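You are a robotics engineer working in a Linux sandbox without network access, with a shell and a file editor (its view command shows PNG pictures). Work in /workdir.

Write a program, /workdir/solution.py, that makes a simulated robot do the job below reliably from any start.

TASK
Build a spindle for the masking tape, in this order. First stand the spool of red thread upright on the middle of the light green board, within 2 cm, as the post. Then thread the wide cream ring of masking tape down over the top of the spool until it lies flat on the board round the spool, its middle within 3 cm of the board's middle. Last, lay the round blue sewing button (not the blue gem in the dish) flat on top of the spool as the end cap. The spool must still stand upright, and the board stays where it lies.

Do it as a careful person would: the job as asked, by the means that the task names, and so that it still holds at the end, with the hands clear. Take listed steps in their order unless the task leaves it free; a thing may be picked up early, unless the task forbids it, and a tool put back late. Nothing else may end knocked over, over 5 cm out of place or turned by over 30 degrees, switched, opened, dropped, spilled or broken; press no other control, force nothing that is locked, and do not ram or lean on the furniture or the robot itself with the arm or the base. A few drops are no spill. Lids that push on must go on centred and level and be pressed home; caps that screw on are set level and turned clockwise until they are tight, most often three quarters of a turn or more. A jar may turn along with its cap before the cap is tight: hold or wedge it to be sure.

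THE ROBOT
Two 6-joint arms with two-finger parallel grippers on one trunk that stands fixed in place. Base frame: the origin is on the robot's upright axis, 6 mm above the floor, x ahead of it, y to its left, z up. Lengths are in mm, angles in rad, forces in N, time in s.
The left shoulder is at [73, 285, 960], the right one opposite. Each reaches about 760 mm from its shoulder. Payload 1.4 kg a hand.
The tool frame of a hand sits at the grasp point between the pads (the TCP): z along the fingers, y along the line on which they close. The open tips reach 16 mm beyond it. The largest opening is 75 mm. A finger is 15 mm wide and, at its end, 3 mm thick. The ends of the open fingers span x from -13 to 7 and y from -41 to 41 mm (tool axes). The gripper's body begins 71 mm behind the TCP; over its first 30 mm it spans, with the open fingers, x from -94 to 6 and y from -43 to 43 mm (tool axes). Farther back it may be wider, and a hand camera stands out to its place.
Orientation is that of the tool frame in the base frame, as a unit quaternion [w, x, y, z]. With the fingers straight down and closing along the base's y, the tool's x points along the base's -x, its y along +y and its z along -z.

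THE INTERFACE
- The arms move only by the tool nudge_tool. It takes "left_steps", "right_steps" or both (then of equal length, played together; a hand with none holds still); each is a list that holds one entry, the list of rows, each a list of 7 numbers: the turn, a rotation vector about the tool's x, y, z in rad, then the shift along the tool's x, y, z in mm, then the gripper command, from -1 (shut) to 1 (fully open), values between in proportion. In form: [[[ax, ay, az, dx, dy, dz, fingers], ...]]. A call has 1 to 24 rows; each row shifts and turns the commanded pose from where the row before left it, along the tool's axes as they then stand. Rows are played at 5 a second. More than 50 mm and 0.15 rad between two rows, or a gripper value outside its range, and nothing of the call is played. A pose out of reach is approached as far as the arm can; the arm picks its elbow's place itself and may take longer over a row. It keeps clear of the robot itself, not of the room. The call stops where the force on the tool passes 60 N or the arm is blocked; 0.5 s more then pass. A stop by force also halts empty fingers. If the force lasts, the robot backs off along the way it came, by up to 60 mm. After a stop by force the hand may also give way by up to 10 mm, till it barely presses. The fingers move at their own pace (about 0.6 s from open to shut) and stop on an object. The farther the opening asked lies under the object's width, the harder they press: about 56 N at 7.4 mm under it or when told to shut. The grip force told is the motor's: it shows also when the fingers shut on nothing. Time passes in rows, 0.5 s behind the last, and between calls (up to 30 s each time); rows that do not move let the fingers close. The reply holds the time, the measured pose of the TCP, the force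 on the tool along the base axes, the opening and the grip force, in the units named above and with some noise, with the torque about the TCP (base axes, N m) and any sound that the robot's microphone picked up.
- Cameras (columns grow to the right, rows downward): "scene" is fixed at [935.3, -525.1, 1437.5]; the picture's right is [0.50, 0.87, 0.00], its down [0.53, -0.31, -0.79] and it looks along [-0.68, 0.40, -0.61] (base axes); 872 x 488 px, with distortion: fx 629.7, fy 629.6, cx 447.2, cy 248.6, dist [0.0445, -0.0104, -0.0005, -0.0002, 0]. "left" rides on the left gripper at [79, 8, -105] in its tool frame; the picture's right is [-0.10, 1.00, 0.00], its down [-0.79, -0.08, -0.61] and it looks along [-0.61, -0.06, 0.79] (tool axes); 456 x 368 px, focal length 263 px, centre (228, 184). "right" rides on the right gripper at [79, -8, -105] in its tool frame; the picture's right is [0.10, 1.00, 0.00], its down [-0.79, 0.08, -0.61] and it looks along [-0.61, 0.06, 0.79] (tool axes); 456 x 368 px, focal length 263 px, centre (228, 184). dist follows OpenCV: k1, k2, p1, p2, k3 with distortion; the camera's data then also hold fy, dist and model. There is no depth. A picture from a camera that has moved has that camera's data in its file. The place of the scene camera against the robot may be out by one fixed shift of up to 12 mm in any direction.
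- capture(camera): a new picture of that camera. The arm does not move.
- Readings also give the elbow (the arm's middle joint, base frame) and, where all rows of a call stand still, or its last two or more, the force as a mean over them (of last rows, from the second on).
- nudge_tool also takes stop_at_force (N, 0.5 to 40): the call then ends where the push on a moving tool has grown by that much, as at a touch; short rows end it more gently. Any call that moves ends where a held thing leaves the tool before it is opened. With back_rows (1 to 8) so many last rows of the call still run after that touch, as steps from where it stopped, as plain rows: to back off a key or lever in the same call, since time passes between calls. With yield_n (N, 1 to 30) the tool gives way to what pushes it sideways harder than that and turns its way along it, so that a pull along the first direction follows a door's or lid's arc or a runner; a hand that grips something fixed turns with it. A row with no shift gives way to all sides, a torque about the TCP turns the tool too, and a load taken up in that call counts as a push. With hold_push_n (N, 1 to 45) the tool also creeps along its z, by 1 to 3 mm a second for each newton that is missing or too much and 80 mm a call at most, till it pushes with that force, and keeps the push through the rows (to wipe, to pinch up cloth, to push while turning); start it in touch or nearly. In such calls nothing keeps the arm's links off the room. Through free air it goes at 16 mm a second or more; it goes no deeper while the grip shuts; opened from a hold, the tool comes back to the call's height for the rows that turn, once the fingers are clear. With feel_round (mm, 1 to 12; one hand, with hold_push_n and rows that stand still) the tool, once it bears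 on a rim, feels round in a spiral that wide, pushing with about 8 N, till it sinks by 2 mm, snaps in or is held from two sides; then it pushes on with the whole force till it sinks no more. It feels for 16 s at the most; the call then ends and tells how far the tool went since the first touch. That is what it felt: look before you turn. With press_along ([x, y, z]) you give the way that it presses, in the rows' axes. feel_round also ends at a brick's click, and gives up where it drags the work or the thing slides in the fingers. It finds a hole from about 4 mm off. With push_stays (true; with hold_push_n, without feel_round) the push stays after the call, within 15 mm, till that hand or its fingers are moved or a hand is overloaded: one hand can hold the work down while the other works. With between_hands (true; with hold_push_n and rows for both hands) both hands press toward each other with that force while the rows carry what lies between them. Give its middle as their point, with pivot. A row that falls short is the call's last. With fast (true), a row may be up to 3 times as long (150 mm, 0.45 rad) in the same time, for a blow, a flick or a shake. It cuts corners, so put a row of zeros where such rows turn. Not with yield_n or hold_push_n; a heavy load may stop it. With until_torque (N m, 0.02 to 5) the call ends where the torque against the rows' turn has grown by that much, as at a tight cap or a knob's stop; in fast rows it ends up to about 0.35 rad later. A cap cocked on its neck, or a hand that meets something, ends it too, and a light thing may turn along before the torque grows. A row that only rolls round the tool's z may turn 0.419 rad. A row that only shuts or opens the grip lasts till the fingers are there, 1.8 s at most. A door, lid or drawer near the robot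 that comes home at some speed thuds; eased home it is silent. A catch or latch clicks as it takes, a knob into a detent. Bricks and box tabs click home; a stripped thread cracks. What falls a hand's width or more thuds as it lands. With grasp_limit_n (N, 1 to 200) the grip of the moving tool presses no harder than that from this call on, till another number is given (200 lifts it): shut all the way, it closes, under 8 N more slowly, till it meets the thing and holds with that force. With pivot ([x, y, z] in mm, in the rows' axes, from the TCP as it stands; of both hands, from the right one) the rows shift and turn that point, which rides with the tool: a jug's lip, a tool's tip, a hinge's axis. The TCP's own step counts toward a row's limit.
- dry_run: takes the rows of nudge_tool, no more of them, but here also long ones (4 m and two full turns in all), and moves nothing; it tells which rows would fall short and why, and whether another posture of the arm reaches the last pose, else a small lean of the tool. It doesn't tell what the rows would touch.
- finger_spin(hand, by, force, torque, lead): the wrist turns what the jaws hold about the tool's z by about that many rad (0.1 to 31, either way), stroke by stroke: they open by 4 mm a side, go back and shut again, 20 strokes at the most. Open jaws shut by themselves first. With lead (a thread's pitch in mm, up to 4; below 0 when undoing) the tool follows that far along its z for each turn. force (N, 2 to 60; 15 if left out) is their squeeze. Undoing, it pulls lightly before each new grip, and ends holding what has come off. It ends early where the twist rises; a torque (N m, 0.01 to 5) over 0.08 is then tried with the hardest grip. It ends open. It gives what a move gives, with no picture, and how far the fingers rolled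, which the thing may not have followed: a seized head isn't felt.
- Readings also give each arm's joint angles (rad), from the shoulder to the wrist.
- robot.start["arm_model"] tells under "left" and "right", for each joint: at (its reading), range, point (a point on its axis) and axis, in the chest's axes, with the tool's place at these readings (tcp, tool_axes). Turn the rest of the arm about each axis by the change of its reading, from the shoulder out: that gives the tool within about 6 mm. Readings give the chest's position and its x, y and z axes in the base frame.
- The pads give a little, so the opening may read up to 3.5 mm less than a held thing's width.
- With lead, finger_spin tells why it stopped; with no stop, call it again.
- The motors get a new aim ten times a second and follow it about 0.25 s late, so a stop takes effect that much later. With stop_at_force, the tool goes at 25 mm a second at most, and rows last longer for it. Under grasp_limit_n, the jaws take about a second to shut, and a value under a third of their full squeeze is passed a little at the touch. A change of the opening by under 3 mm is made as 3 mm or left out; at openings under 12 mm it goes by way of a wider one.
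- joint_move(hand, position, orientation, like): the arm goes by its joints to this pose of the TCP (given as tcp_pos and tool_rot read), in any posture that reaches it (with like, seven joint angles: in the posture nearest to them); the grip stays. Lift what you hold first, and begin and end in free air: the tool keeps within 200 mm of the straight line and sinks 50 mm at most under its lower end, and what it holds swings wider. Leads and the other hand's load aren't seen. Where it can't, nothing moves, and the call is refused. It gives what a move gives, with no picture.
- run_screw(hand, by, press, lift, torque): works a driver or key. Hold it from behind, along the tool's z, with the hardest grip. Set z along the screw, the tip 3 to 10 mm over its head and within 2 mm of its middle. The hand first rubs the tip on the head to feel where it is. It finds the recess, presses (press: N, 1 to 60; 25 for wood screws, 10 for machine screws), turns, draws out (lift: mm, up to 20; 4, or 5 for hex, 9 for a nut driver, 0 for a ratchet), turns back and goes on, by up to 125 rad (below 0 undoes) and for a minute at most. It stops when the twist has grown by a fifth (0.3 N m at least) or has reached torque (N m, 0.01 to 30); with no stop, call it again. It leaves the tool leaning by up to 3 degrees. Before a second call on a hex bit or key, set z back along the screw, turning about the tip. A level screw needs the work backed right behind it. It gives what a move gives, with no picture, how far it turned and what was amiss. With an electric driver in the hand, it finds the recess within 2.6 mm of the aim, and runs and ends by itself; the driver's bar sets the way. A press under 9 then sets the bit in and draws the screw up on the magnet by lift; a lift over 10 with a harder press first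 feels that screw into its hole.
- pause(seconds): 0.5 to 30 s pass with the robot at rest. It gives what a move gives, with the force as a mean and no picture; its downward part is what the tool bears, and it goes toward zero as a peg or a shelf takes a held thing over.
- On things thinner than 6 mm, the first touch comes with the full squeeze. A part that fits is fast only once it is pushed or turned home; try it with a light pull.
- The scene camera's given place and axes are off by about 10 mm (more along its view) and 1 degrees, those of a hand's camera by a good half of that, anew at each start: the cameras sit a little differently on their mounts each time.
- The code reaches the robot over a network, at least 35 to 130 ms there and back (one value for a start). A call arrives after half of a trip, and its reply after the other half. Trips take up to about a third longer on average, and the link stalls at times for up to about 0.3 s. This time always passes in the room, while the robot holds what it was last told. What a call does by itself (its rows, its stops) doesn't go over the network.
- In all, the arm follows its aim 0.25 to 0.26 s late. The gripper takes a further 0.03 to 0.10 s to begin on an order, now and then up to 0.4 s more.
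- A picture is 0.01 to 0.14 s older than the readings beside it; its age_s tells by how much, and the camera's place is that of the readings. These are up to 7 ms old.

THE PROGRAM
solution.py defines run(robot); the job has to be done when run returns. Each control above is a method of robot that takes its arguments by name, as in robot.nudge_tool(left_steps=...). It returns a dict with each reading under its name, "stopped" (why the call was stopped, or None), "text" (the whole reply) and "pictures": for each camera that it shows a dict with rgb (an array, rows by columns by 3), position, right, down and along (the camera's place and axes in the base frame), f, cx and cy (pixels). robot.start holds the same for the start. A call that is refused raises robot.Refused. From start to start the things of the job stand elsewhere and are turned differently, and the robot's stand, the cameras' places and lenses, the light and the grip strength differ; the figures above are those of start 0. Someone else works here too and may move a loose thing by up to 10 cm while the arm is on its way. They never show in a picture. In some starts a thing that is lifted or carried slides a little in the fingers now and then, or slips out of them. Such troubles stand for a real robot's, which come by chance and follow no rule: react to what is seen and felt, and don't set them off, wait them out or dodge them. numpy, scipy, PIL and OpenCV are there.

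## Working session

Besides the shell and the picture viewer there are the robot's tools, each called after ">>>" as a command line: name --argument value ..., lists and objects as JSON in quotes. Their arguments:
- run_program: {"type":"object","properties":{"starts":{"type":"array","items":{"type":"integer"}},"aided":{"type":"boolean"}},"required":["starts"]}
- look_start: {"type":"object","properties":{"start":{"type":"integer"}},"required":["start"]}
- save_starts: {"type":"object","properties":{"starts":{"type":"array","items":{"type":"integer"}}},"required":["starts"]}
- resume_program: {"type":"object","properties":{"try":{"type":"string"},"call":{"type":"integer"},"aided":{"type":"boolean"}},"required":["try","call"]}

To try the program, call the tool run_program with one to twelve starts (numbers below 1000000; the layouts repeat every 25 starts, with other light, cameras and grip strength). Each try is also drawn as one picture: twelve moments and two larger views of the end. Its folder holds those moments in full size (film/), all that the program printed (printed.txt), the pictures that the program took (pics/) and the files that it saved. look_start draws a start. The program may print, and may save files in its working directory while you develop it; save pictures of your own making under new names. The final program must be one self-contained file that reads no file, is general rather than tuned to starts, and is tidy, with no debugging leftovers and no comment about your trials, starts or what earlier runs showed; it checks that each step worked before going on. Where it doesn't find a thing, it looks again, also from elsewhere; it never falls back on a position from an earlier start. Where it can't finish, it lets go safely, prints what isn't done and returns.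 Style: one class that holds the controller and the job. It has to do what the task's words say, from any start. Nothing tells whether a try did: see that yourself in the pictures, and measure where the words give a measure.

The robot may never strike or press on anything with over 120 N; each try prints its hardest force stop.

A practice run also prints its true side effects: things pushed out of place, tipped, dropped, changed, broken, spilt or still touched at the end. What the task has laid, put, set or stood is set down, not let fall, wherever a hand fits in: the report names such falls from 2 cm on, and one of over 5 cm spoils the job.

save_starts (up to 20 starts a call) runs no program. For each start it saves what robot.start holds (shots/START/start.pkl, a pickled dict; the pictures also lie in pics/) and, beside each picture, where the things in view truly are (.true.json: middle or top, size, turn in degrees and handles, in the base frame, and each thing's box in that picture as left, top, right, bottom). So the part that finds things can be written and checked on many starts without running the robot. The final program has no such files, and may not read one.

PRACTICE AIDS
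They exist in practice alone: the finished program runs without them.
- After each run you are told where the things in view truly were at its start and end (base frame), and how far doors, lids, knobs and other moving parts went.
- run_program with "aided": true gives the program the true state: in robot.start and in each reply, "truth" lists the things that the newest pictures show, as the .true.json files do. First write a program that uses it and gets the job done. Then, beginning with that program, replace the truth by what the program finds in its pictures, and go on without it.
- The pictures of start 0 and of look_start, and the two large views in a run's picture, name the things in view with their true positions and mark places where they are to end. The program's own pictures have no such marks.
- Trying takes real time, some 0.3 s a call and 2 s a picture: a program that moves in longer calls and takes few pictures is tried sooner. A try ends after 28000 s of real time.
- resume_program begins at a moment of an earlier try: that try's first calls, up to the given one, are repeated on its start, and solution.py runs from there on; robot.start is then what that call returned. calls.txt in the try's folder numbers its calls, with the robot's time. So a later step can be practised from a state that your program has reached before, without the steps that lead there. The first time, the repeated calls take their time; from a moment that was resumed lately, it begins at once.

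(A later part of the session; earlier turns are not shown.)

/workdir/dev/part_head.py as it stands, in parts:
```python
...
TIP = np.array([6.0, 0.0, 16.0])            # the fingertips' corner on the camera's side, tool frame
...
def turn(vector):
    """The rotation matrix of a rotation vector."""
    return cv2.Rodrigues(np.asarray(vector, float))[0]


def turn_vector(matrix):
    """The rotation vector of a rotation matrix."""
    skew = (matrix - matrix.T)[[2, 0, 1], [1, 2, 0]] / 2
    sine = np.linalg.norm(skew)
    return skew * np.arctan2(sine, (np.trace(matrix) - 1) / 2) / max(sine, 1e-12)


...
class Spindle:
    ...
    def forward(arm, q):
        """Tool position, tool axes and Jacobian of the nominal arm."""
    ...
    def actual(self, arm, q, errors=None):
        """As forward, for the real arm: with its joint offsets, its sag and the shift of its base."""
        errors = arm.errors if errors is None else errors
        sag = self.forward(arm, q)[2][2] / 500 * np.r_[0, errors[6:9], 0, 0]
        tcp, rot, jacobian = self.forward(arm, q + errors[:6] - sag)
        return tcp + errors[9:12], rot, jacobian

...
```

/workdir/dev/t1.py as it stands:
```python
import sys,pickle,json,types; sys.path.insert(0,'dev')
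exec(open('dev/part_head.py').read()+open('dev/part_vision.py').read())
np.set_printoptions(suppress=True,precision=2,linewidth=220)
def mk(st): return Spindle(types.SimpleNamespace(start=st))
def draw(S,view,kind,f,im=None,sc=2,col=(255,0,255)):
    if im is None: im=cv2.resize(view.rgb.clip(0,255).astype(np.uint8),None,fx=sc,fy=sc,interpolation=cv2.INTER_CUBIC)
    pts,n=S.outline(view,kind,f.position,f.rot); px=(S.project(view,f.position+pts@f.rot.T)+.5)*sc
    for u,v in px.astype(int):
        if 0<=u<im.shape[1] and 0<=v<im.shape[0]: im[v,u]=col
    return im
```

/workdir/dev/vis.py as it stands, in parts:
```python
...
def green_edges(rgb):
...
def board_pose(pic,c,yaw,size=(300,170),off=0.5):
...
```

```bash
cd /workdir; cat > dev/t3.py <<'E'
exec(open('dev/t1.py').read())
data=pickle.load(open('/tmp/cal.pkl','rb'))
SP=np.r_[[.01]*6,[.01]*3,[3]*3,[5]*3,[.008]*3,.005,[.06]*3,[4]*3]
for d,name,obs,tips,views in data:
    st=pickle.load(open(d+'/log.pkl','rb'))[0][2]; S=mk(st); arm=[a for a in S.arms if a.name==name][0]
    b={t['name']:t for t in st['truth']}['small green backdrop board']
    bp=np.array(b['centre'])-[0,0,2]; bR=turn([0,0,np.radians(b['yaw'])])
    T3=TIP+np.outer([-1,1],[0,39,0])
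    def raw(e):
        out=[]
        for state,p,R,info in obs:
            tcp,rot,_=S.actual(arm,state[0],e); tcp=tcp+state[1]+rot@e[22:25]; rot=rot@turn(e[19:22])
            eye=tcp+rot@(arm.lens+e[12:15]); rot=rot@turn(e[15:18])@arm.sight
            out.append(np.r_[eye+rot@p-bp,turn_vector(rot@R@(turn([0,0,e[18]])@bR).T)])
        return np.array(out)
    W=[np.linalg.cholesky(np.linalg.inv(np.linalg.inv(o[3])+np.diag(np.r_[[.7]*3,[.002]*3]**2))).T for o in obs]
    def res(e):
        loc=(T3-arm.lens-e[12:15])@(turn(e[15:18])@arm.sight); px=262.7*loc[:,:2]/loc[:,2:]+[227.5,183.5]
        return np.r_[np.concatenate([w@r for w,r in zip(W,raw(e))]),(px-tips).ravel()/.2,e/SP]
    r=least_squares(res,np.zeros(25),x_scale=SP,loss='soft_l1'); e=r.x; R=raw(e)
    print(d[-7:],name[0],'dq',np.degrees(e[:6]).round(1),'sag',np.degrees(e[6:9]).round(1),'sh',e[9:12].round(1),'tool',np.degrees(e[19:22]).round(1),e[22:25].round(1),'res',np.percentile(abs(R[:,:3]),75,0).round(1),np.degrees(np.percentile(abs(R[:,3:]),75,0)).round(2))
    if d.endswith('4') or (d.endswith('9') and name=='left'):
        for o,x in zip(obs,R): print('     ',o[0][0].round(2),x[:3].round(1),np.degrees(x[3:]).round(2),np.sqrt(np.diag(np.linalg.inv(o[3])))[:3].round(1))
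E
python3 dev/t3.py
```

```text
_start0 r dq [-0.9 -0.2  0.7  0.6 -1.6 -0. ] sag [-0.   0.4  0.3] sh [ 4.8 -0.7  0.1] tool [ 0.6  0.3 -1.6] [-0.5 -0.   0. ] res [0.9 1.  0.5] [0.17 0.16 0.2 ]
_start0 l dq [-0.7 -0.3  0.7  0.3 -0.6  0.1] sag [0.2 0.4 0.1] sh [ 4.6 -0.6  0.9] tool [ 0.3  0.1 -1.9] [ 0.9 -0.7 -0.9] res [0.8 0.9 0.5] [0.46 0.16 0.34]
_start1 r dq [-0.8  1.4 -1.1  3.1  0.   0. ] sag [0.4 0.5 0.8] sh [11.5  3.  -0.3] tool [-0.3  0.   0.5] [ 4.8  2.2 -7. ] res [1.  2.  0.8] [0.1  0.32 0.31]
_start1 l dq [-0.1  0.4  0.2  0.2 -0.1 -0.1] sag [0.1 0.5 0.4] sh [ 4.2 -0.5  1.6] tool [0.2 0.4 1.3] [ 0.6  1.5 -3.2] res [0.9 1.1 1.4] [0.35 1.04 0.36]
_start4 r dq [-0.1  5.3 -5.6  5.2  0.4 -0.1] sag [0.2 0.1 0.7] sh [ 7.  -3.4  0.3] tool [-0.5  0.2 -2.3] [  3.1  -3.5 -13.8] res [2.  0.6 0.8] [0.18 0.35 0.3 ]
      [0.73 0.84 0.85 1.44 1.57 0.  ] [-2.8  0.2  0.6] [ 0.24  0.33 -0.04] [0.4 0.3 0.4]
      [ 0.73  0.94  0.66  1.44  1.57 -0.  ] [-1.9 -0.2 -0.1] [0.   0.16 0.03] [0.3 0.3 0.3]
      [ 0.73  1.08  0.38  1.44  1.58 -0.01] [ 0.3  0.  -0.2] [-0.26 -0.06  0.08] [0.4 0.3 0.2]
      [ 0.73  1.16  0.43  1.44  1.57 -0.  ] [ 1.2  0.3 -0.1] [-0.11 -0.18  0.21] [0.3 0.3 0.2]
      [0.73 0.93 0.92 1.3  1.57 0.01] [-2.6 -0.9 -0.4] [ 0.16  0.39 -0.23] [0.4 0.4 0.3]
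      [ 0.73  1.28  0.35  1.41  1.58 -0.01] [ 2.7  1.6 -1.1] [ 0.01 -0.34  0.39] [0.3 0.4 0.2]
      [0.73 1.22 0.3  1.44 1.58 0.  ] [ 1.3  0.3 -0.4] [-0.08 -0.16  0.26] [0.3 0.3 0.2]
      [0.73 1.09 0.58 1.44 1.57 0.  ] [ 1.1 -0.5  0.2] [ 0.02 -0.06  0.12] [0.4 0.4 0.3]
      [0.73 0.61 1.33 0.95 1.57 0.  ] [-1.4  0.4  3.3] [ 0.49  0.41 -0.47] [0.3 0.3 0.3]
      [ 0.68  0.93  0.78  1.43  1.4  -0.06] [ 1.2 -2.6 -0.8] [ 0.17  0.44 -0.08] [0.4 0.3 0.4]
      [ 0.77  0.92  0.83  1.4   1.57 -0.39] [-1.   0.2  0.7] [-0.12 -0.08 -0.03] [0.3 0.2 0.5]
      [0.7  0.92 0.83 1.4  1.57 0.4 ] [-0.6  0.2  0.8] [-0.08 -0.16 -0.57] [0.3 0.4 0.2]
_start4 l dq [0.1 0.5 0.3 1.3 1.5 0.1] sag [0.1 0.4 0. ] sh [ 7.3 -0.5  1.5] tool [-0.1  0.3 -3.1] [ 0.4 -1.8 -3.6] res [0.9 0.8 0.3] [0.15 0.18 0.14]
      [0.56 0.53 1.36 1.24 1.57 0.  ] [-0.1 -0.1  0.3] [-0.22  0.26  0.04] [0.2 0.2 0.5]
      [0.56 0.7  1.09 1.34 1.57 0.  ] [-0.3  0.  -0.3] [-0.06  0.17 -0.01] [0.2 0.2 0.5]
      [ 0.56  0.96  0.64  1.48  1.57 -0.  ] [-0.9  0.1 -0.1] [ 0.13  0.47 -0.15] [0.3 0.6 0.3]
      [ 0.56  0.96  0.87  1.32  1.57 -0.  ] [ 0.2 -0.1  0.2] [-0.14  0.08 -0.03] [0.4 0.6 0.3]
      [0.56 0.75 1.24 1.16 1.57 0.  ] [ 0.1 -0.3  0.2] [-0.03 -0.13  0.02] [0.2 0.1 0.4]
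      [ 0.56  1.07  0.77  1.28  1.57 -0.  ] [-0.7 -0.2 -1.1] [-0.05  0.05 -0.12] [0.5 0.5 0.3]
      [ 0.56  1.11  0.5   1.46  1.57 -0.  ] [ 3.  -0.8  0.4] [ 0.03  0.02 -0.14] [0.3 0.5 0.2]
      [0.56 0.83 1.03 1.27 1.57 0.  ] [ 0.9 -0.8 -0. ] [-0.05 -0.23  0.07] [0.2 0.3 0.4]
      [ 0.56  0.47  1.56  0.87  1.57 -0.  ] [0.2 0.8 0.6] [ 0.   -0.12  0.1 ] [0.5 0.9 0.6]
      [0.63 0.72 1.15 1.28 1.74 0.06] [-0.9  0.1 -0.3] [0.17 0.08 0.15] [0.2 0.2 0.7]
      [0.53 0.72 1.17 1.26 1.58 0.39] [-0.2  1.3  0. ] [0.06 0.02 0.26] [0.1 0.1 0.3]
      [ 0.61  0.72  1.16  1.27  1.57 -0.39] [ 0.5 -0.2  0. ] [ 0.23 -0.11 -0.11] [0.5 1.  0.3]
_start6 r dq [ 0.   0.7  0.1 -0.5  1.   0.1] sag [-0.4 -0.2 -0. ] sh [ 1.7  5.5 -1.4] tool [-0.7  0.1  3.8] [ 3.4 -0.8 -5.8] res [1.2 0.8 1.1] [0.26 0.25 0.25]
_start6 l dq [-0.4 -0.4  0.6 -1.8  0.5 -0. ] sag [-0.3  2.7  0.1] sh [ 3.5 -3.6  1.3] tool [ 0.2 -1.4  2.6] [ 2.8 -0.6 -1.6] res [3.1 2.9 1.8] [0.63 0.29 0.32]
_start9 r dq [-0.4  0.6 -0.6  2.7 -0.2 -0.1] sag [ 1.2 -1.6  0.1] sh [0.8 0.7 1.5] tool [-0.7  0.3 -3.2] [ 0.4 -1.8 -0.8] res [2.9 0.9 1.3] [0.13 0.24 0.08]
_start9 l dq [-0.   1.1  0.2  0.5 -0.2  0. ] sag [-0.1 -0.  -0. ] sh [6.5 0.5 0.7] tool [-0.   0.2 -1.3] [ 0.7 -0.3 -7.5] res [1.2 1.2 0.6] [0.15 0.32 0.18]
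      [0.55 0.9  0.66 1.52 1.58 0.16] [-0.2  1.5 -0.4] [-0.13 -0.02 -0.16] [0.3 0.4 0.3]
      [0.54 0.97 0.52 1.47 1.59 0.15] [ 0.8  2.2 -0.3] [-0.03 -0.17  0.05] [0.3 0.4 0.3]
      [0.54 0.97 0.53 1.3  1.61 0.14] [ 1.8  0.9 -0. ] [0.13 0.57 0.08] [0.2 0.3 0.2]
      [0.54 1.03 0.59 1.23 1.61 0.13] [ 1.   0.2 -0.7] [0.   0.5  0.07] [0.2 0.4 0.2]
      [0.54 1.06 0.55 1.42 1.59 0.14] [-0.3  0.4  0.2] [-0.33  0.   -0.16] [0.3 0.5 0.2]
      [0.53 1.12 0.6  1.11 1.6  0.13] [ 0.5  0.7 -0.8] [0.09 0.4  0.17] [0.2 0.5 0.2]
      [0.53 1.07 0.56 1.17 1.61 0.13] [1.  0.1 0.7] [0.07 0.29 0.07] [0.2 0.4 0.1]
      [0.53 1.05 0.57 1.33 1.6  0.13] [-1.  -1.1  0.6] [-0.24 -0.03 -0.24] [0.3 0.4 0.2]
      [0.55 0.63 1.24 0.87 1.62 0.14] [-2.4 -0.2  0.2] [-0.21 -0.11 -0.16] [0.3 0.4 0.2]
      [0.59 1.06 0.44 1.51 1.77 0.2 ] [-1.9 -1.5 -0.3] [ 0.11 -0.07 -0.13] [0.3 0.5 0.2]
      [0.52 1.01 0.56 1.45 1.66 0.55] [-0.1 -0.3  0.6] [-0.02 -0.21  0.26] [0.2 0.4 0.3]
      [ 0.55  1.01  0.54  1.45  1.53 -0.26] [-0.1 -1.  -0.1] [-0.02 -0.23 -0.34] [0.4 0.3 0.4]
```

```bash
cd /workdir; cat > dev/t4.py <<'E'
import sys,pickle; sys.path.insert(0,'dev')
from vis import *
np.set_printoptions(suppress=True,precision=2,linewidth=200)
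for d in ['runs/002_start0','runs/003_start1','runs/003_start4','runs/003_start6','runs/003_start9']:
  L=pickle.load(open(d+'/log.pkl','rb')); st=L[0][2]; b={t['name']:t for t in st['truth']}['small green backdrop board']; c=np.array(b['centre'])+[0,0,2]
  for h in('left','right'):
    V=[]
    for k,a,r in L:
      if k=='cap' and a[0]==h and len(V)<10:
        pic=r['pictures'][h]
        try: p,R,x,cnt,sd,fr=board_pose(pic,c,b['yaw'])
        except Exception: continue
        if cnt.min()>25 and fr>.9: V.append((green_edges(pic['rgb']),p,R))
    Rb=Rot.from_euler('z',b['yaw'],degrees=True).as_matrix()
    def res(x):
        out=[]
        C=np.array([[1,1,0],[-1,1,0],[-1,-1,0],[1,-1,0]])*[150,85+x[1],0]@Rb.T+c
        for i,(E,p,R) in enumerate(V):
            y=x[3+6*i:9+6*i]; xy=(E+.5-[228,184])/(262.7+x[0]); xy=xy*(1+x[2]*(xy**2).sum(1))[:,None]; rays=np.c_[xy,np.ones(len(E))]
            Cc=(C-p-y[3:])@(Rot.from_rotvec(y[:3]).as_matrix()@R); n=np.cross(Cc,np.roll(Cc,-1,0)); n/=np.linalg.norm(n[:,:2],axis=1)[:,None]; n*=np.sign(n@Cc.mean(0))[:,None]
            out.append((-(rays@n.T)*262.7).max(1))
        return np.concatenate(out)
    if len(V)<2: continue
    x0=np.zeros(3+6*len(V)); r=least_squares(res,x0,loss='cauchy',f_scale=.3,x_scale='jac')
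    print(d,h,len(V),'df,dw,k1',r.x[:3].round(3),np.median(abs(res(x0))).round(3),np.median(abs(r.fun)).round(3))
E
python3 dev/t4.py 2>/dev/null
```

```text
runs/002_start0 left 10 df,dw,k1 [3.81 0.48 0.  ] 0.053 0.051
runs/002_start0 right 10 df,dw,k1 [1.67 0.22 0.  ] 0.048 0.047
runs/003_start1 left 10 df,dw,k1 [-0.36 -0.02  0.  ] 0.04 0.04
runs/003_start1 right 10 df,dw,k1 [-0.07  0.   -0.  ] 0.033 0.033
runs/003_start4 left 5 df,dw,k1 [-0.66 -0.08 -0.  ] 0.044 0.035
runs/003_start4 right 10 df,dw,k1 [0.45 0.06 0.  ] 0.033 0.033
runs/003_start6 left 10 df,dw,k1 [-0.35  0.08  0.  ] 0.044 0.043
runs/003_start6 right 8 df,dw,k1 [-0.43 -0.16 -0.  ] 0.045 0.044
runs/003_start9 left 10 df,dw,k1 [-0.43  0.01  0.  ] 0.046 0.044
runs/003_start9 right 6 df,dw,k1 [-0.19 -0.09 -0.  ] 0.032 0.029
```

```bash
cd /workdir; cat > dev/t5.py <<'E'
exec(open('dev/t1.py').read())
data=pickle.load(open('/tmp/cal.pkl','rb'))
import copy
for mode in ['base','back','gain','link','all']:
  print(mode); tot=0
  on=lambda m,v:(v if mode in(m,'all') else 1e-7)
  SP=np.r_[[.015]*6,[.015]*3,[3]*3,[5]*3,[.008]*3,.005,[.04]*3,[3]*3,[on('back',.01)]*6,[on('gain',.02)]*6,[on('link',5)]*2]
  for d,name,obs,tips,views in data:
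    if d[-1] in '6': continue
    st=pickle.load(open(d+'/log.pkl','rb'))[0][2]; S=mk(st); arm=[a for a in S.arms if a.name==name][0]
    b={t['name']:t for t in st['truth']}['small green backdrop board']
    bp=np.array(b['centre'])-[0,0,2]; bR=turn([0,0,np.radians(b['yaw'])])
    T3=TIP+np.outer([-1,1],[0,39,0])
    prev=arm.zero; sg=np.zeros(6); SG={}
    for state,_,_ in views:
        sg=np.clip(sg+(state[0]-prev)/.01,-1,1); prev=state[0]; SG[tuple(state[0])]=sg
    def raw(e):
        out=[]; a=copy.copy(arm); a.points=arm.points.copy()
        for j,l in((2,e[37]),(3,e[38])):
            u=arm.points[j]-arm.points[j-1]; u=u/np.linalg.norm(u)*l; a.points[j:]+=u; a.tcp=a.tcp+u
        for state,p,R,info in obs:
            q=state[0]; q=q+e[25:31]*SG[tuple(q)]+e[31:37]*(q-obs[0][0][0])
            tcp,rot,_=S.actual(a,q,e); tcp=tcp+state[1]+rot@e[22:25]; rot=rot@turn(e[19:22])
            eye=tcp+rot@(arm.lens+e[12:15]); rot=rot@turn(e[15:18])@arm.sight
            out.append(np.r_[eye+rot@p-bp,turn_vector(rot@R@(turn([0,0,e[18]])@bR).T)])
        return np.array(out)
    W=[np.linalg.cholesky(np.linalg.inv(np.linalg.inv(o[3])+np.diag(np.r_[[.3]*3,[.001]*3]**2))).T for o in obs]
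    def res(x):
        e=x*SP
        loc=(T3-arm.lens-e[12:15])@(turn(e[15:18])@arm.sight); px=262.7*loc[:,:2]/loc[:,2:]+[227.5,183.5]
        return np.r_[np.concatenate([w@r for w,r in zip(W,raw(e))]),(px-tips).ravel()/.2,x]
    r=least_squares(res,np.zeros(len(SP)),loss='soft_l1',max_nfev=12); e=r.x*SP; R=raw(e); tot+=r.cost
    if mode!='base': print(' ',d[-1:],name[0],round(r.cost),'dq',np.degrees(e[:6]).round(1),'sag',np.degrees(e[6:9]).round(1),'bk',np.degrees(e[25:31]).round(2) if mode in('back','all') else'','g',(100*e[31:37]).round(1) if mode in('gain','all') else'',e[37:].round(1),'res',np.percentile(abs(R[:,:3]),75,0).round(1))
  print(' total',tot)
E
python3 dev/t5.py
```

```text
base
 total 1165.9969122971795
back
  0 r 69 dq [-0.8  0.2  0.2  0.7 -1.1 -0.2] sag [0.2 0.3 0.1] bk [-0.15 -0.01  0.06  0.04  0.03 -0.1 ] g  [0. 0.] res [0.6 0.8 0.6]
  0 l 60 dq [-0.7 -0.5  0.1  0.8 -0.5  0.3] sag [0.6 0.4 0.3] bk [-0.14 -0.03 -0.01 -0.05 -0.15 -0.03] g  [-0.  0.] res [0.5 0.8 0.5]
  1 r 111 dq [-1.1  0.4 -0.6  2.   0.1  0.1] sag [1.1 1.  0.9] bk [-0.19 -0.07 -0.04  0.07  0.06  0.01] g  [0. 0.] res [1.3 1.1 1. ]
  1 l 69 dq [-0.3  0.2  0.1  0.3 -0.2 -0.3] sag [0.1 0.2 0.1] bk [-0.14 -0.05 -0.02 -0.1  -0.08  0.11] g  [ 0. -0.] res [1.  1.  1.4]
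  4 r 239 dq [-1.2  0.6 -0.4  1.3  0.3 -0.6] sag [1.6 0.2 0.3] bk [ 0.06 -0.04  0.04  0.33  0.05 -0.31] g  [0. 0.] res [6.5 1.5 1.1]
  4 l 73 dq [-0.4  0.1  0.1  0.4  0.4  0.3] sag [0.1 0.1 0. ] bk [-0.04 -0.02  0.03 -0.07  0.02 -0.17] g  [0. 0.] res [1.3 0.4 0.6]
  9 r 106 dq [-0.4  0.2  0.3  1.3 -0.2 -0.5] sag [0.6 0.3 0.2] bk [-0.13  0.06 -0.15  0.15 -0.21 -0.21] g  [0. 0.] res [2.1 0.6 0.8]
  9 l 78 dq [-0.4  0.2 -0.1  0.5 -0.1  0.1] sag [0.4 0.3 0.3] bk [-0.11 -0.05 -0.02 -0.03 -0.08 -0.08] g  [0. 0.] res [1.4 0.5 0.3]
 total 805.3341373583768
gain
  0 r 97 dq [-0.7  0.   0.2  0.6 -1.1 -0.3] sag [0.1 0.3 0.1] bk  g [-0.6 -0.3  0.1 -0.2  0.5 -0.6] [0. 0.] res [0.9 1.1 0.5]
  0 l 83 dq [-0.8 -0.   0.3  0.4 -0.5  0.2] sag [0.1 0.3 0.1] bk  g [-1.8 -0.2  0.1 -0.  -0.9 -0.1] [0. 0.] res [0.7 1.  0.5]
  1 r 108 dq [-1.2  0.3 -0.1  1.2  0.   0.1] sag [0.6 0.7 0.5] bk  g [-2.4 -1.7 -2.4 -2.4  0.  -0.5] [0. 0.] res [1.  1.2 1.4]
  1 l 128 dq [-0.2  0.4 -0.1 -0.3  0.1 -0.3] sag [0.4 0.  0.1] bk  g [-0.2 -0.4  0.1 -0.2  0.2 -0.2] [0. 0.] res [0.9 1.1 1.7]
  4 r 271 dq [-1.   0.5  0.2  0.8  0.4 -0.6] sag [0.6 0.3 0.2] bk  g [ 0.1  0.3 -2.1 -0.4  0.1 -0.2] [0. 0.] res [5.4 1.4 0.9]
  4 l 53 dq [-0.   0.4  0.2  1.3  1.9  0.5] sag [ 0.4  0.3 -0.1] bk  g [ 0.7 -0.3 -0.  -1.  -0.  -1.1] [0. 0.] res [0.7 0.8 0.3]
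  9 r 200 dq [-0.1  0.6  0.4  0.4  0.  -0.4] sag [0.6 0.2 0. ] bk  g [-0.1  0.2 -0.8  0.1  0.3 -0.3] [0. 0.] res [3.8 1.2 1.3]
  9 l 94 dq [-0.2  0.1 -0.   0.3  0.1  0.1] sag [0.3 0.2 0.1] bk  g [-0.5 -0.4 -0.3 -0.7  0.7 -1.4] [0. 0.] res [1.7 1.1 0.6]
 total 1033.9673157969178
link
  0 r 87 dq [-1.1 -0.2  0.6  0.7 -1.7 -0.2] sag [0.  0.6 0.5] bk  g  [ 1.  -1.5] res [0.9 1.1 0.6]
  0 l 94 dq [-0.8 -0.   0.5  0.3 -0.5  0.2] sag [-0.1  0.5  0.1] bk  g  [1.2 0.3] res [0.8 1.  0.5]
  1 r 132 dq [-1.2  0.  -0.8  1.5 -0.1  0.1] sag [1.2 0.9 0.9] bk  g  [-3.6  1.2] res [1.1 1.5 1.2]
  1 l 103 dq [-0.2  0.2  0.1  0.   0.1 -0.3] sag [0.2 0.3 0.2] bk  g  [-0.4  1.8] res [1.2 1.  1.6]
  4 r 316 dq [-1.1  0.6  0.   0.9  0.3 -0.6] sag [1.1 0.3 0.2] bk  g  [0.7 0. ] res [6.9 2.6 1.2]
  4 l 61 dq [-0.   0.5  0.5  1.2  1.8  0.5] sag [0.4 0.6 0. ] bk  g  [1.1 4. ] res [0.6 0.8 0.4]
  9 r 187 dq [-0.1  0.5  0.3  0.6 -0.  -0.4] sag [ 0.5 -0.  -0. ] bk  g  [-0.3 -2.1] res [3.8 0.9 1.3]
  9 l 87 dq [ 0.1  1.4 -0.3  0.5 -0.1  0.2] sag [ 0.1 -0.2  0.8] bk  g  [-2.4  1. ] res [1.  1.2 0.7]
 total 1067.1308686680234
all
  0 r 64 dq [-0.8  0.2  0.3  0.8 -1.1 -0.2] sag [0.2 0.4 0.1] bk [-0.15  0.    0.05  0.02  0.03 -0.08] g [-0.4 -0.8 -0.6 -0.1  0.3 -0.2] [0.4 1.2] res [0.5 0.7 0.5]
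  0 l 56 dq [-0.8 -0.2  0.5  0.4 -0.5  0.3] sag [0.3 0.6 0.2] bk [-0.13 -0.03  0.01 -0.04 -0.15 -0.06] g [-0.9 -0.5 -0.7  0.1 -0.5  0.5] [2.1 0.5] res [0.6 0.8 0.6]
  1 r 84 dq [-1.1  0.3 -0.   1.8  0.3  0.1] sag [0.7 0.9 0.6] bk [-0.09 -0.07 -0.01 -0.1  -0.    0.06] g [-3.4 -2.  -3.2 -2.3 -0.1 -0.4] [-2.3  3.9] res [0.9 0.6 0.8]
  1 l 94 dq [-0.3  0.4  0.1  0.   0.  -0.2] sag [0.3 0.1 0. ] bk [-0.11 -0.02 -0.   -0.08  0.02  0.17] g [ 0.  -0.7 -0.4  0.   0.1 -0.2] [0.4 1.7] res [1.1 1.  1.5]
  4 r 249 dq [-0.9  0.4  0.3  0.8  0.4 -0.6] sag [0.6 0.3 0.1] bk [ 0.09 -0.02  0.06  0.16  0.06 -0.18] g [ 0.1  0.4 -2.1 -0.3  0.1 -0.2] [-0.9  0.7] res [4.6 1.5 0.8]
  4 l 55 dq [-0.3  0.1  0.2  0.5  0.9  0.4] sag [0.2 0.2 0. ] bk [ 0.02 -0.03  0.02 -0.09  0.11 -0.2 ] g [ 0.1 -0.2 -0.5 -0.5  0.  -0.2] [0.6 0.5] res [0.8 0.5 0.5]
  9 r 95 dq [-0.3  0.3  0.4  1.  -0.2 -0.5] sag [0.4 0.4 0.2] bk [-0.15 -0.   -0.05  0.14 -0.28 -0.16] g [ 0.  -0.8 -1.5 -0.3  0.7 -0.4] [-0.9 -0.2] res [2.2 0.5 0.7]
  9 l 86 dq [-0.3  0.1  0.1  0.2  0.1  0. ] sag [0.2 0.1 0.1] bk [-0.09 -0.06 -0.02 -0.04 -0.1  -0.06] g [-0.  -0.1 -0.3 -0.5  0.1 -0.3] [0.4 1.1] res [1.4 0.6 0.3]
 total 783.2257444337122
```

```bash
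cd /workdir; cat > dev/t6.py <<'E'
exec(open('dev/t1.py').read())
data=pickle.load(open('/tmp/cal.pkl','rb'))
for d,name,obs,tips,views in data:
    if not(d[-1] in '49' and name=='right'): continue
    st=pickle.load(open(d+'/log.pkl','rb'))[0][2]; S=mk(st); arm=[a for a in S.arms if a.name==name][0]
    b={t['name']:t for t in st['truth']}['small green backdrop board']
    bp=np.array(b['centre'])-[0,0,2]; bR=turn([0,0,np.radians(b['yaw'])])
    T3=TIP+np.outer([-1,1],[0,39,0])
    def res(e):
        loc=(T3-arm.lens-e[:3])@(turn(e[3:])@arm.sight); px=262.7*loc[:,:2]/loc[:,2:]+[227.5,183.5]
        return np.r_[(px-tips).ravel()/.2,e/np.r_[5,5,5,.008,.008,.008]]
    m=least_squares(res,np.zeros(6)).x; print(d,m)
    for state,p,R,info in obs:
        rot=bR@R.T; eye=bp-rot@p
        tR=rot@(turn(m[3:])@arm.sight).T; tp=eye-tR@(arm.lens+m[:3])
        p0,R0,Jc=S.forward(arm,state[0]); p0=p0+state[1]
        e=np.r_[tp-p0,turn_vector(tR@R0.T)]; A=turn([0,0,state[0][0]])
        print(state[0],'rad,tan,z',(A.T@e[:3]).round(1),np.degrees(A.T@e[3:]),'dq',np.degrees(np.linalg.solve(Jc,e)).round(1))
E
python3 dev/t6.py
```

```text
runs/003_start4 [-8.82 -2.38 -1.86  0.   -0.   -0.  ]
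[0.73 0.84 0.85 1.45 1.57 0.  ] rad,tan,z [ -2.1 -14.9  -0.8] [-0.18  5.13  3.04] dq [ -1.5   7.2 -11.8   9.8   0.1  -4.5]
[ 0.73  0.94  0.66  1.44  1.57 -0.  ] rad,tan,z [ -6.3 -14.3  -3.8] [-0.1   5.15  3.  ] dq [ -1.5   7.5 -12.6  10.3  -0.3  -4.5]
[ 0.73  1.08  0.38  1.44  1.58 -0.01] rad,tan,z [-13.5 -13.5  -9.3] [-0.11  5.23  2.94] dq [ -1.5   8.2 -14.4  11.4  -1.   -4.3]
[ 0.73  1.16  0.43  1.44  1.57 -0.01] rad,tan,z [-13.9 -12.8  -6.7] [0.16 5.37 2.83] dq [ -1.3   8.  -13.9  11.3  -0.7  -4.1]
[0.73 0.93 0.92 1.3  1.57 0.01] rad,tan,z [ -3.  -14.6  -0.9] [-0.13  5.03  3.23] dq [ -1.4   6.3 -10.5   9.2   0.2  -4.6]
[ 0.73  1.28  0.35  1.41  1.58 -0.01] rad,tan,z [-18.3 -12.5  -6.1] [0.24 5.56 2.65] dq [ -1.3   7.7 -13.6  11.5  -0.6  -3.9]
[0.73 1.22 0.3  1.44 1.58 0.  ] rad,tan,z [-16.7 -12.5  -8.8] [-0.03  5.4   2.77] dq [ -1.3  13.7 -25.7  17.4  -0.7  -4. ]
[0.73 1.09 0.58 1.44 1.57 0.  ] rad,tan,z [-10.1 -12.3  -4.2] [0.19 5.3  2.91] dq [ -1.2   7.3 -12.4  10.4  -0.3  -4.1]
[0.73 0.61 1.33 0.95 1.57 0.01] rad,tan,z [ -3.1 -14.3  -5.3] [-1.03  5.35  3.45] dq [-1.5  4.9 -7.1  7.5 -0.2 -5. ]
[ 0.68  0.93  0.79  1.43  1.4  -0.06] rad,tan,z [ -4.5 -12.4  -1.7] [-0.19  4.61  3.09] dq [ -1.1   6.9 -11.5  10.    0.2  -4.3]
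[ 0.77  0.92  0.83  1.41  1.57 -0.39] rad,tan,z [ -3.1 -16.   -1.9] [0.28 5.38 3.06] dq [ -1.7   7.1 -11.6   9.9  -0.2  -4.8]
[0.7  0.92 0.83 1.41 1.57 0.4 ] rad,tan,z [ -5.1 -14.   -1.8] [0.46 5.07 3.59] dq [ -1.5   6.5 -10.6   9.2  -0.4  -5.1]
runs/003_start9 [-10.68   3.66   5.23   0.    -0.    -0.01]
[0.53 0.99 0.51 1.46 1.57 0.  ] rad,tan,z [-3.9 -4.9 -6.8] [0.24 2.8  2.8 ] dq [-0.6  4.5 -7.1  5.3 -0.8 -3.3]
[0.53 1.02 0.45 1.39 1.57 0.  ] rad,tan,z [-7.2 -4.4 -7.6] [0.12 3.51 2.85] dq [-0.6  5.4 -9.   7.2 -1.1 -3.2]
[0.53 1.02 0.48 1.21 1.57 0.  ] rad,tan,z [-7.9 -3.9 -9.6] [-0.48  3.44  2.89] dq [-0.4  3.8 -6.   5.6 -1.  -3.2]
[0.53 1.07 0.54 1.15 1.57 0.01] rad,tan,z [-8.  -6.  -7.5] [-0.32  3.49  2.88] dq [-0.7  4.1 -6.9  6.3 -1.  -3.4]
[0.53 1.09 0.56 1.29 1.57 0.  ] rad,tan,z [-7.2 -6.7 -4.7] [0.49 3.59 2.81] dq [-0.8  5.  -8.8  7.3 -1.2 -3.5]
[0.53 1.16 0.56 1.01 1.57 0.01] rad,tan,z [-8.3 -5.6 -8.7] [-0.4   3.4   2.87] dq [-0.6  3.7 -5.9  5.7 -1.  -3.3]
[0.53 1.12 0.49 1.09 1.57 0.01] rad,tan,z [ -9.3  -4.9 -10.7] [-0.56  3.62  2.83] dq [-0.5  3.6 -5.5  5.5 -0.9 -3.3]
[0.53 1.1  0.49 1.26 1.57 0.01] rad,tan,z [-9.3 -5.4 -7.8] [0.1  3.59 3.02] dq [-0.6  4.  -6.3  5.9 -1.1 -3.5]
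[0.53 0.66 1.23 0.74 1.57 0.01] rad,tan,z [-1.8 -8.  -7.3] [-0.66  3.22  2.87] dq [-1.   3.  -4.2  4.5 -1.3 -3.7]
[ 0.47  1.08  0.43  1.4   1.39 -0.04] rad,tan,z [-9.3 -3.8 -7. ] [0.36 3.45 2.99] dq [ -0.5   6.3 -10.9   8.7  -1.2  -3.4]
[ 0.53  1.11  0.36  1.45  1.46 -0.41] rad,tan,z [-10.6  -4.4  -8.4] [0.54 3.58 2.87] dq [-0.7  4.2 -6.6  6.3 -1.3 -3.3]
[0.53 1.11 0.35 1.45 1.67 0.42] rad,tan,z [-10.5  -2.7  -8. ] [0.41 3.71 3.07] dq [-0.4  4.3 -7.   6.  -1.2 -3.3]
```

```bash
cd /workdir; cat > dev/t5.py <<'E'
exec(open('dev/t1.py').read())
data=pickle.load(open('/tmp/cal.pkl','rb'))
import copy
for mode in sys.argv[1:]:
  print(mode); tot=0
  on=lambda m,v:(v if m in mode else 1e-7)
  SP=np.r_[[.15]*6,[on('sag',.03)]*3,[.5]*3,[5]*3,[.008]*3,.005,[on('tool',.04)]*3,[on('tool',3)]*3,[on('back',.005)]*6,[on('gain',.05)]*6]
  for d,name,obs,tips,views in data:
    st=pickle.load(open(d+'/log.pkl','rb'))[0][2]; S=mk(st); arm=[a for a in S.arms if a.name==name][0]
    if d[-1]=='6': obs=obs[:11]
    b={t['name']:t for t in st['truth']}['small green backdrop board']
    bp=np.array(b['centre'])-[0,0,2]; bR=turn([0,0,np.radians(b['yaw'])])
    T3=TIP+np.outer([-1,1],[0,39,0])
    prev=arm.zero; sg=np.zeros(6); SG={}
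    for state,_,_ in views:
        sg=np.clip(sg+(state[0]-prev)/.01,-1,1); prev=state[0]; SG[tuple(state[0])]=sg
    def raw(e):
        out=[]
        for state,p,R,info in obs:
            q=state[0]; q=q+e[25:31]*SG[tuple(q)]+e[31:37]*(q-obs[0][0][0])
            tcp,rot,_=S.actual(arm,q,e); tcp=tcp+state[1]+rot@e[22:25]; rot=rot@turn(e[19:22])
            eye=tcp+rot@(arm.lens+e[12:15]); rot=rot@turn(e[15:18])@arm.sight
            out.append(np.r_[eye+rot@p-bp,turn_vector(rot@R@(turn([0,0,e[18]])@bR).T)])
        return np.array(out)
    W=[np.linalg.cholesky(np.linalg.inv(np.linalg.inv(o[3])+np.diag(np.r_[[.3]*3,[.001]*3]**2))).T for o in obs]
    act=SP>1e-6
    def full(x): e=np.zeros(len(SP)); e[act]=x*SP[act]; return e
    def res(x):
        e=full(x)
        loc=(T3-arm.lens-e[12:15])@(turn(e[15:18])@arm.sight); px=262.7*loc[:,:2]/loc[:,2:]+[227.5,183.5]
        return np.r_[np.concatenate([w@r for w,r in zip(W,raw(e))]),(px-tips).ravel()/.2,x]
    r=least_squares(res,np.zeros(act.sum()),method='lm'); e=full(r.x); R=raw(e); tot+=r.cost
    print(' ',d[-1:],name[0],round(r.cost),'dq',np.degrees(e[:6]).round(1),*(('sag',np.degrees(e[6:9]).round(1)) if 'sag' in mode else()),np.degrees(e[25:31]).round(2) if 'back' in mode else'',(100*e[31:37]).round(1) if 'gain' in mode else'',*((np.degrees(e[19:22]).round(1),e[22:25].round(1)) if 'tool' in mode else ()),'res',np.percentile(abs(R[:,:3]),75,0).round(1))
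  print(' total',tot)
E
python3 dev/t5.py back back+sag back+gain back+tool
```

```text
back
  0 r 146 dq [-1.2  0.2  0.5  0.8 -1.5 -1.1] [-0.14 -0.01  0.03  0.   -0.   -0.06]  res [0.6 0.7 0.5]
  0 l 112 dq [-1.1  0.2  0.   0.9 -0.6  2.1] [-0.14 -0.03 -0.01 -0.09 -0.12 -0.04]  res [0.6 1.  0.6]
  1 r 316 dq [-1.   3.1 -4.9  5.8  0.2  0.3] [-0.13 -0.07 -0.08 -0.34 -0.02  0.03]  res [1.3 0.8 1. ]
  1 l 136 dq [-0.5  0.5 -0.6  0.7 -0.6 -1.5] [-0.12 -0.08 -0.04 -0.12 -0.1   0.13]  res [1.1 1.1 1.3]
  4 r 501 dq [-1.   5.5 -8.3  7.9  0.2 -2.1] [-0.07 -0.05  0.05 -0.03 -0.07 -0.27]  res [2.3 1.3 0.9]
  4 l 87 dq [-0.2  0.9 -1.2  2.1  1.8  3.2] [-0.04 -0.06  0.01 -0.09  0.05 -0.15]  res [1.  0.4 0.8]
  6 r 457 dq [ 0.2 -1.6  3.1 -2.2 -0.6  3.4] [-0.6   0.04 -0.14 -0.01 -0.03  0.01]  res [1.1 0.7 2. ]
  6 l 444 dq [ 0.5 -2.3  4.9 -4.5  2.  -2.2] [ 0.05  0.12  0.25 -0.12  0.03 -0.33]  res [1.2 2.4 1.4]
  9 r 229 dq [-0.   3.2 -4.6  4.7  0.5 -2.9] [-0.29 -0.03  0.    0.16 -0.51 -0.2 ]  res [1.2 1.  0.9]
  9 l 196 dq [-0.5  1.1 -1.3  1.4 -0.1  0.9] [-0.12 -0.06  0.05 -0.04 -0.08 -0.05]  res [1.1 0.9 0.6]
 total 2624.628067574385
back+sag
  0 r 113 dq [-1.1  0.9 -0.8  1.5 -1.4 -1.1] sag [-0.2  0.6  1.7] [-0.15  0.01  0.03 -0.01 -0.   -0.05]  res [0.5 0.8 0.5]
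  0 l 98 dq [-1.  -0.2 -0.6  1.1 -0.5  2.2] sag [0.7 0.5 1. ] [-0.14 -0.05 -0.02 -0.09 -0.13 -0.04]  res [0.6 0.8 0.6]
  1 r 233 dq [-0.9  3.7 -6.8  5.4  0.4  0.2] sag [-0.7  4.7 -0.6] [-0.12 -0.05 -0.01 -0.19 -0.02  0.01]  res [1.  0.8 0.7]
  1 l 102 dq [-0.5  1.4 -1.8  1.4 -0.6 -1.4] sag [-0.5  0.8  2.5] [-0.13 -0.04  0.01 -0.07 -0.1   0.11]  res [0.6 1.2 1.3]
  4 r 259 dq [ -0.9   6.9 -11.8   8.    0.4  -1.8] sag [-1.4  6.4  1.2] [-0.07  0.01  0.13  0.06 -0.07 -0.3 ]  res [1.2 1.1 0.4]
  4 l 68 dq [-0.2  2.  -3.1  2.5  1.8  3.2] sag [-0.9  2.5 -0.3] [-0.06 -0.03  0.02 -0.1   0.04 -0.13]  res [0.8 0.5 0.4]
  6 r 222 dq [ 0.2  7.3 -4.2  1.8 -0.9  3.1] sag [-4.3 -0.2 -0.6] [-0.66 -0.06 -0.24 -0.14  0.01  0.06]  res [1.1 1.1 1.8]
  6 l 392 dq [ 0.3 -3.7  4.5 -4.8  1.1 -2.9] sag [1.3 1.3 1.7] [ 0.05  0.12  0.23  0.05 -0.01 -0.36]  res [1.3 2.4 1.1]
  9 r 126 dq [-0.1  4.9 -6.6  5.2  0.4 -2.9] sag [-0.9  0.9  5.8] [-0.3   0.04 -0.07  0.25 -0.52 -0.18]  res [1.  1.1 0.7]
  9 l 143 dq [-0.6  2.5 -3.1  2.1 -0.3  0.9] sag [-0.9  1.   3.1] [-0.12 -0.05  0.01  0.   -0.08 -0.07]  res [0.8 0.9 0.5]
 total 1757.2694064179866
back+gain
  0 r 108 dq [-1.1  1.  -1.   1.5 -1.6 -1.3] [-0.11  0.    0.03  0.   -0.05 -0.06] [-1.5 -1.  -0.5 -1.5 -0.1  0.1] res [0.6 0.7 0.5]
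  0 l 98 dq [-1.   0.2 -0.1  0.9 -0.7  2.1] [-0.14 -0.04 -0.01 -0.08 -0.04 -0.08] [-0.9 -0.9 -1.  -1.4 -1.4  0.4] res [0.7 0.9 0.7]
  1 r 131 dq [-0.9  3.2 -5.   5.1  0.5  0.5] [-0.14 -0.05 -0.02 -0.09  0.01  0.02] [-2.5 -2.3 -2.1 -5.3 -2.9 -0.1] res [0.7 0.7 0.9]
  1 l 93 dq [-0.6  0.7 -0.9  0.7 -0.6 -1.5] [-0.15 -0.05  0.01 -0.07 -0.06  0.12] [ 3.1 -1.6 -1.8 -2.8  0.4 -0.4] res [0.8 1.1 1.8]
  4 r 247 dq [ -1.    6.3 -10.2   8.6   0.3  -2.1] [ 0.03 -0.    0.09  0.11 -0.13 -0.38] [-9.5 -2.  -1.8 -6.6 -1.5  1.3] res [1.  0.7 0.5]
  4 l 68 dq [-0.2  1.8 -2.6  3.   1.8  3.3] [-0.08 -0.03  0.   -0.08  0.03 -0.08] [ 0.5 -0.9 -0.3 -1.5 -0.  -0.2] res [1.  0.5 0.4]
  6 r 261 dq [ 0.1  4.7 -8.7  3.7 -1.2  2.9] [-0.67 -0.01 -0.23 -0.09 -0.    0.07] [-1.6 -1.4  4.2  1.9  4.5 -0.2] res [1.  1.1 2. ]
  6 l 333 dq [ 0.4 -1.9  3.6 -3.7  1.1 -2.5] [ 0.28  0.1   0.17  0.01 -0.02  0.08] [-12.7   0.9   0.3  -2.5   1.4  -5.1] res [1.5 2.3 1.2]
  9 r 145 dq [-0.2  3.6 -5.5  4.9  0.4 -2.9] [-0.23  0.02 -0.07  0.21 -0.52 -0.15] [-3.8 -2.  -2.2 -3.7  0.3 -0.4] res [1.2 1.  0.7]
  9 l 130 dq [-0.6  1.5 -2.3  1.6 -0.4  0.9] [-0.12 -0.05 -0.01 -0.02 -0.08  0.03] [ 3.5 -1.1 -1.1 -2.6  1.6 -1.1] res [0.6 0.5 0.5]
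 total 1613.070091683077
back+tool
  0 r 123 dq [-1.2  0.1  0.9  0.5 -1.6 -0.7] [-0.15 -0.    0.03  0.01  0.03 -0.07]  [ 0.5  0.3 -0.5] [-1.3  1.  -2.3] res [0.6 0.8 0.6]
  0 l 105 dq [-1.   0.3  0.2  0.6 -0.6  1.9] [-0.15 -0.03 -0.   -0.06 -0.08 -0.05]  [ 0.3  0.  -0. ] [-0.5 -0.3 -2.6] res [0.6 0.7 0.6]
  1 r 236 dq [-1.3  3.4 -3.1  3.8  0.3  0.6] [-0.18 -0.06 -0.06 -0.2   0.06  0.05]  [-0.4  0.  -1. ] [  1.1   2.3 -12. ] res [0.9 0.7 1.1]
  1 l 99 dq [-0.5  1.3 -0.4  0.4 -0.5 -1.5] [-0.17 -0.06 -0.01 -0.07 -0.06  0.12]  [-0.1  0.3 -0.1] [-1.3  0.4 -7.7] res [0.8 0.9 0.9]
  4 r 306 dq [-0.5  6.6 -6.7  5.8  0.8 -2.6] [-0.16 -0.03  0.08  0.06  0.   -0.22]  [-0.8 -0.2  0.6] [  1.2  -1.7 -17.9] res [1.2 1.1 0.9]
  4 l 77 dq [-0.2  1.  -0.8  1.8  1.7  3.1] [-0.12 -0.06 -0.   -0.08  0.   -0.09]  [ 0.1  0.6 -0.2] [-1.9 -0.1 -3.1] res [0.7 0.4 0.7]
  6 r 398 dq [  0.8   3.2 -10.3   6.3  -0.3   2. ] [-0.64 -0.01 -0.14 -0.05  0.04  0.05]  [0.9 0.8 2.2] [-0.4 -4.5 17.7] res [1.3 1.2 2.1]
  6 l 270 dq [ 0.6 -1.9  4.8 -7.3  2.7 -3.2] [ 0.    0.1   0.24 -0.11 -0.39 -0.48]  [ 1.8  2.5 -0.1] [13.2  0.7 -5.8] res [1.4 1.7 1.4]
  9 r 165 dq [-0.2  4.6 -5.3  4.5  0.3 -3.2] [-0.36 -0.01 -0.04  0.17 -0.49 -0.21]  [-1.2 -0.2 -0.7] [ -1.2   1.1 -10.2] res [1.1 1.1 1. ]
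  9 l 110 dq [-0.6  2.  -1.3  1.  -0.3  0.8] [-0.16 -0.06 -0.01 -0.03 -0.06 -0.05]  [-0.1  0.1 -0.2] [-2.4  0.3 -9.5] res [0.7 0.6 0.5]
 total 1890.6566088073155
```

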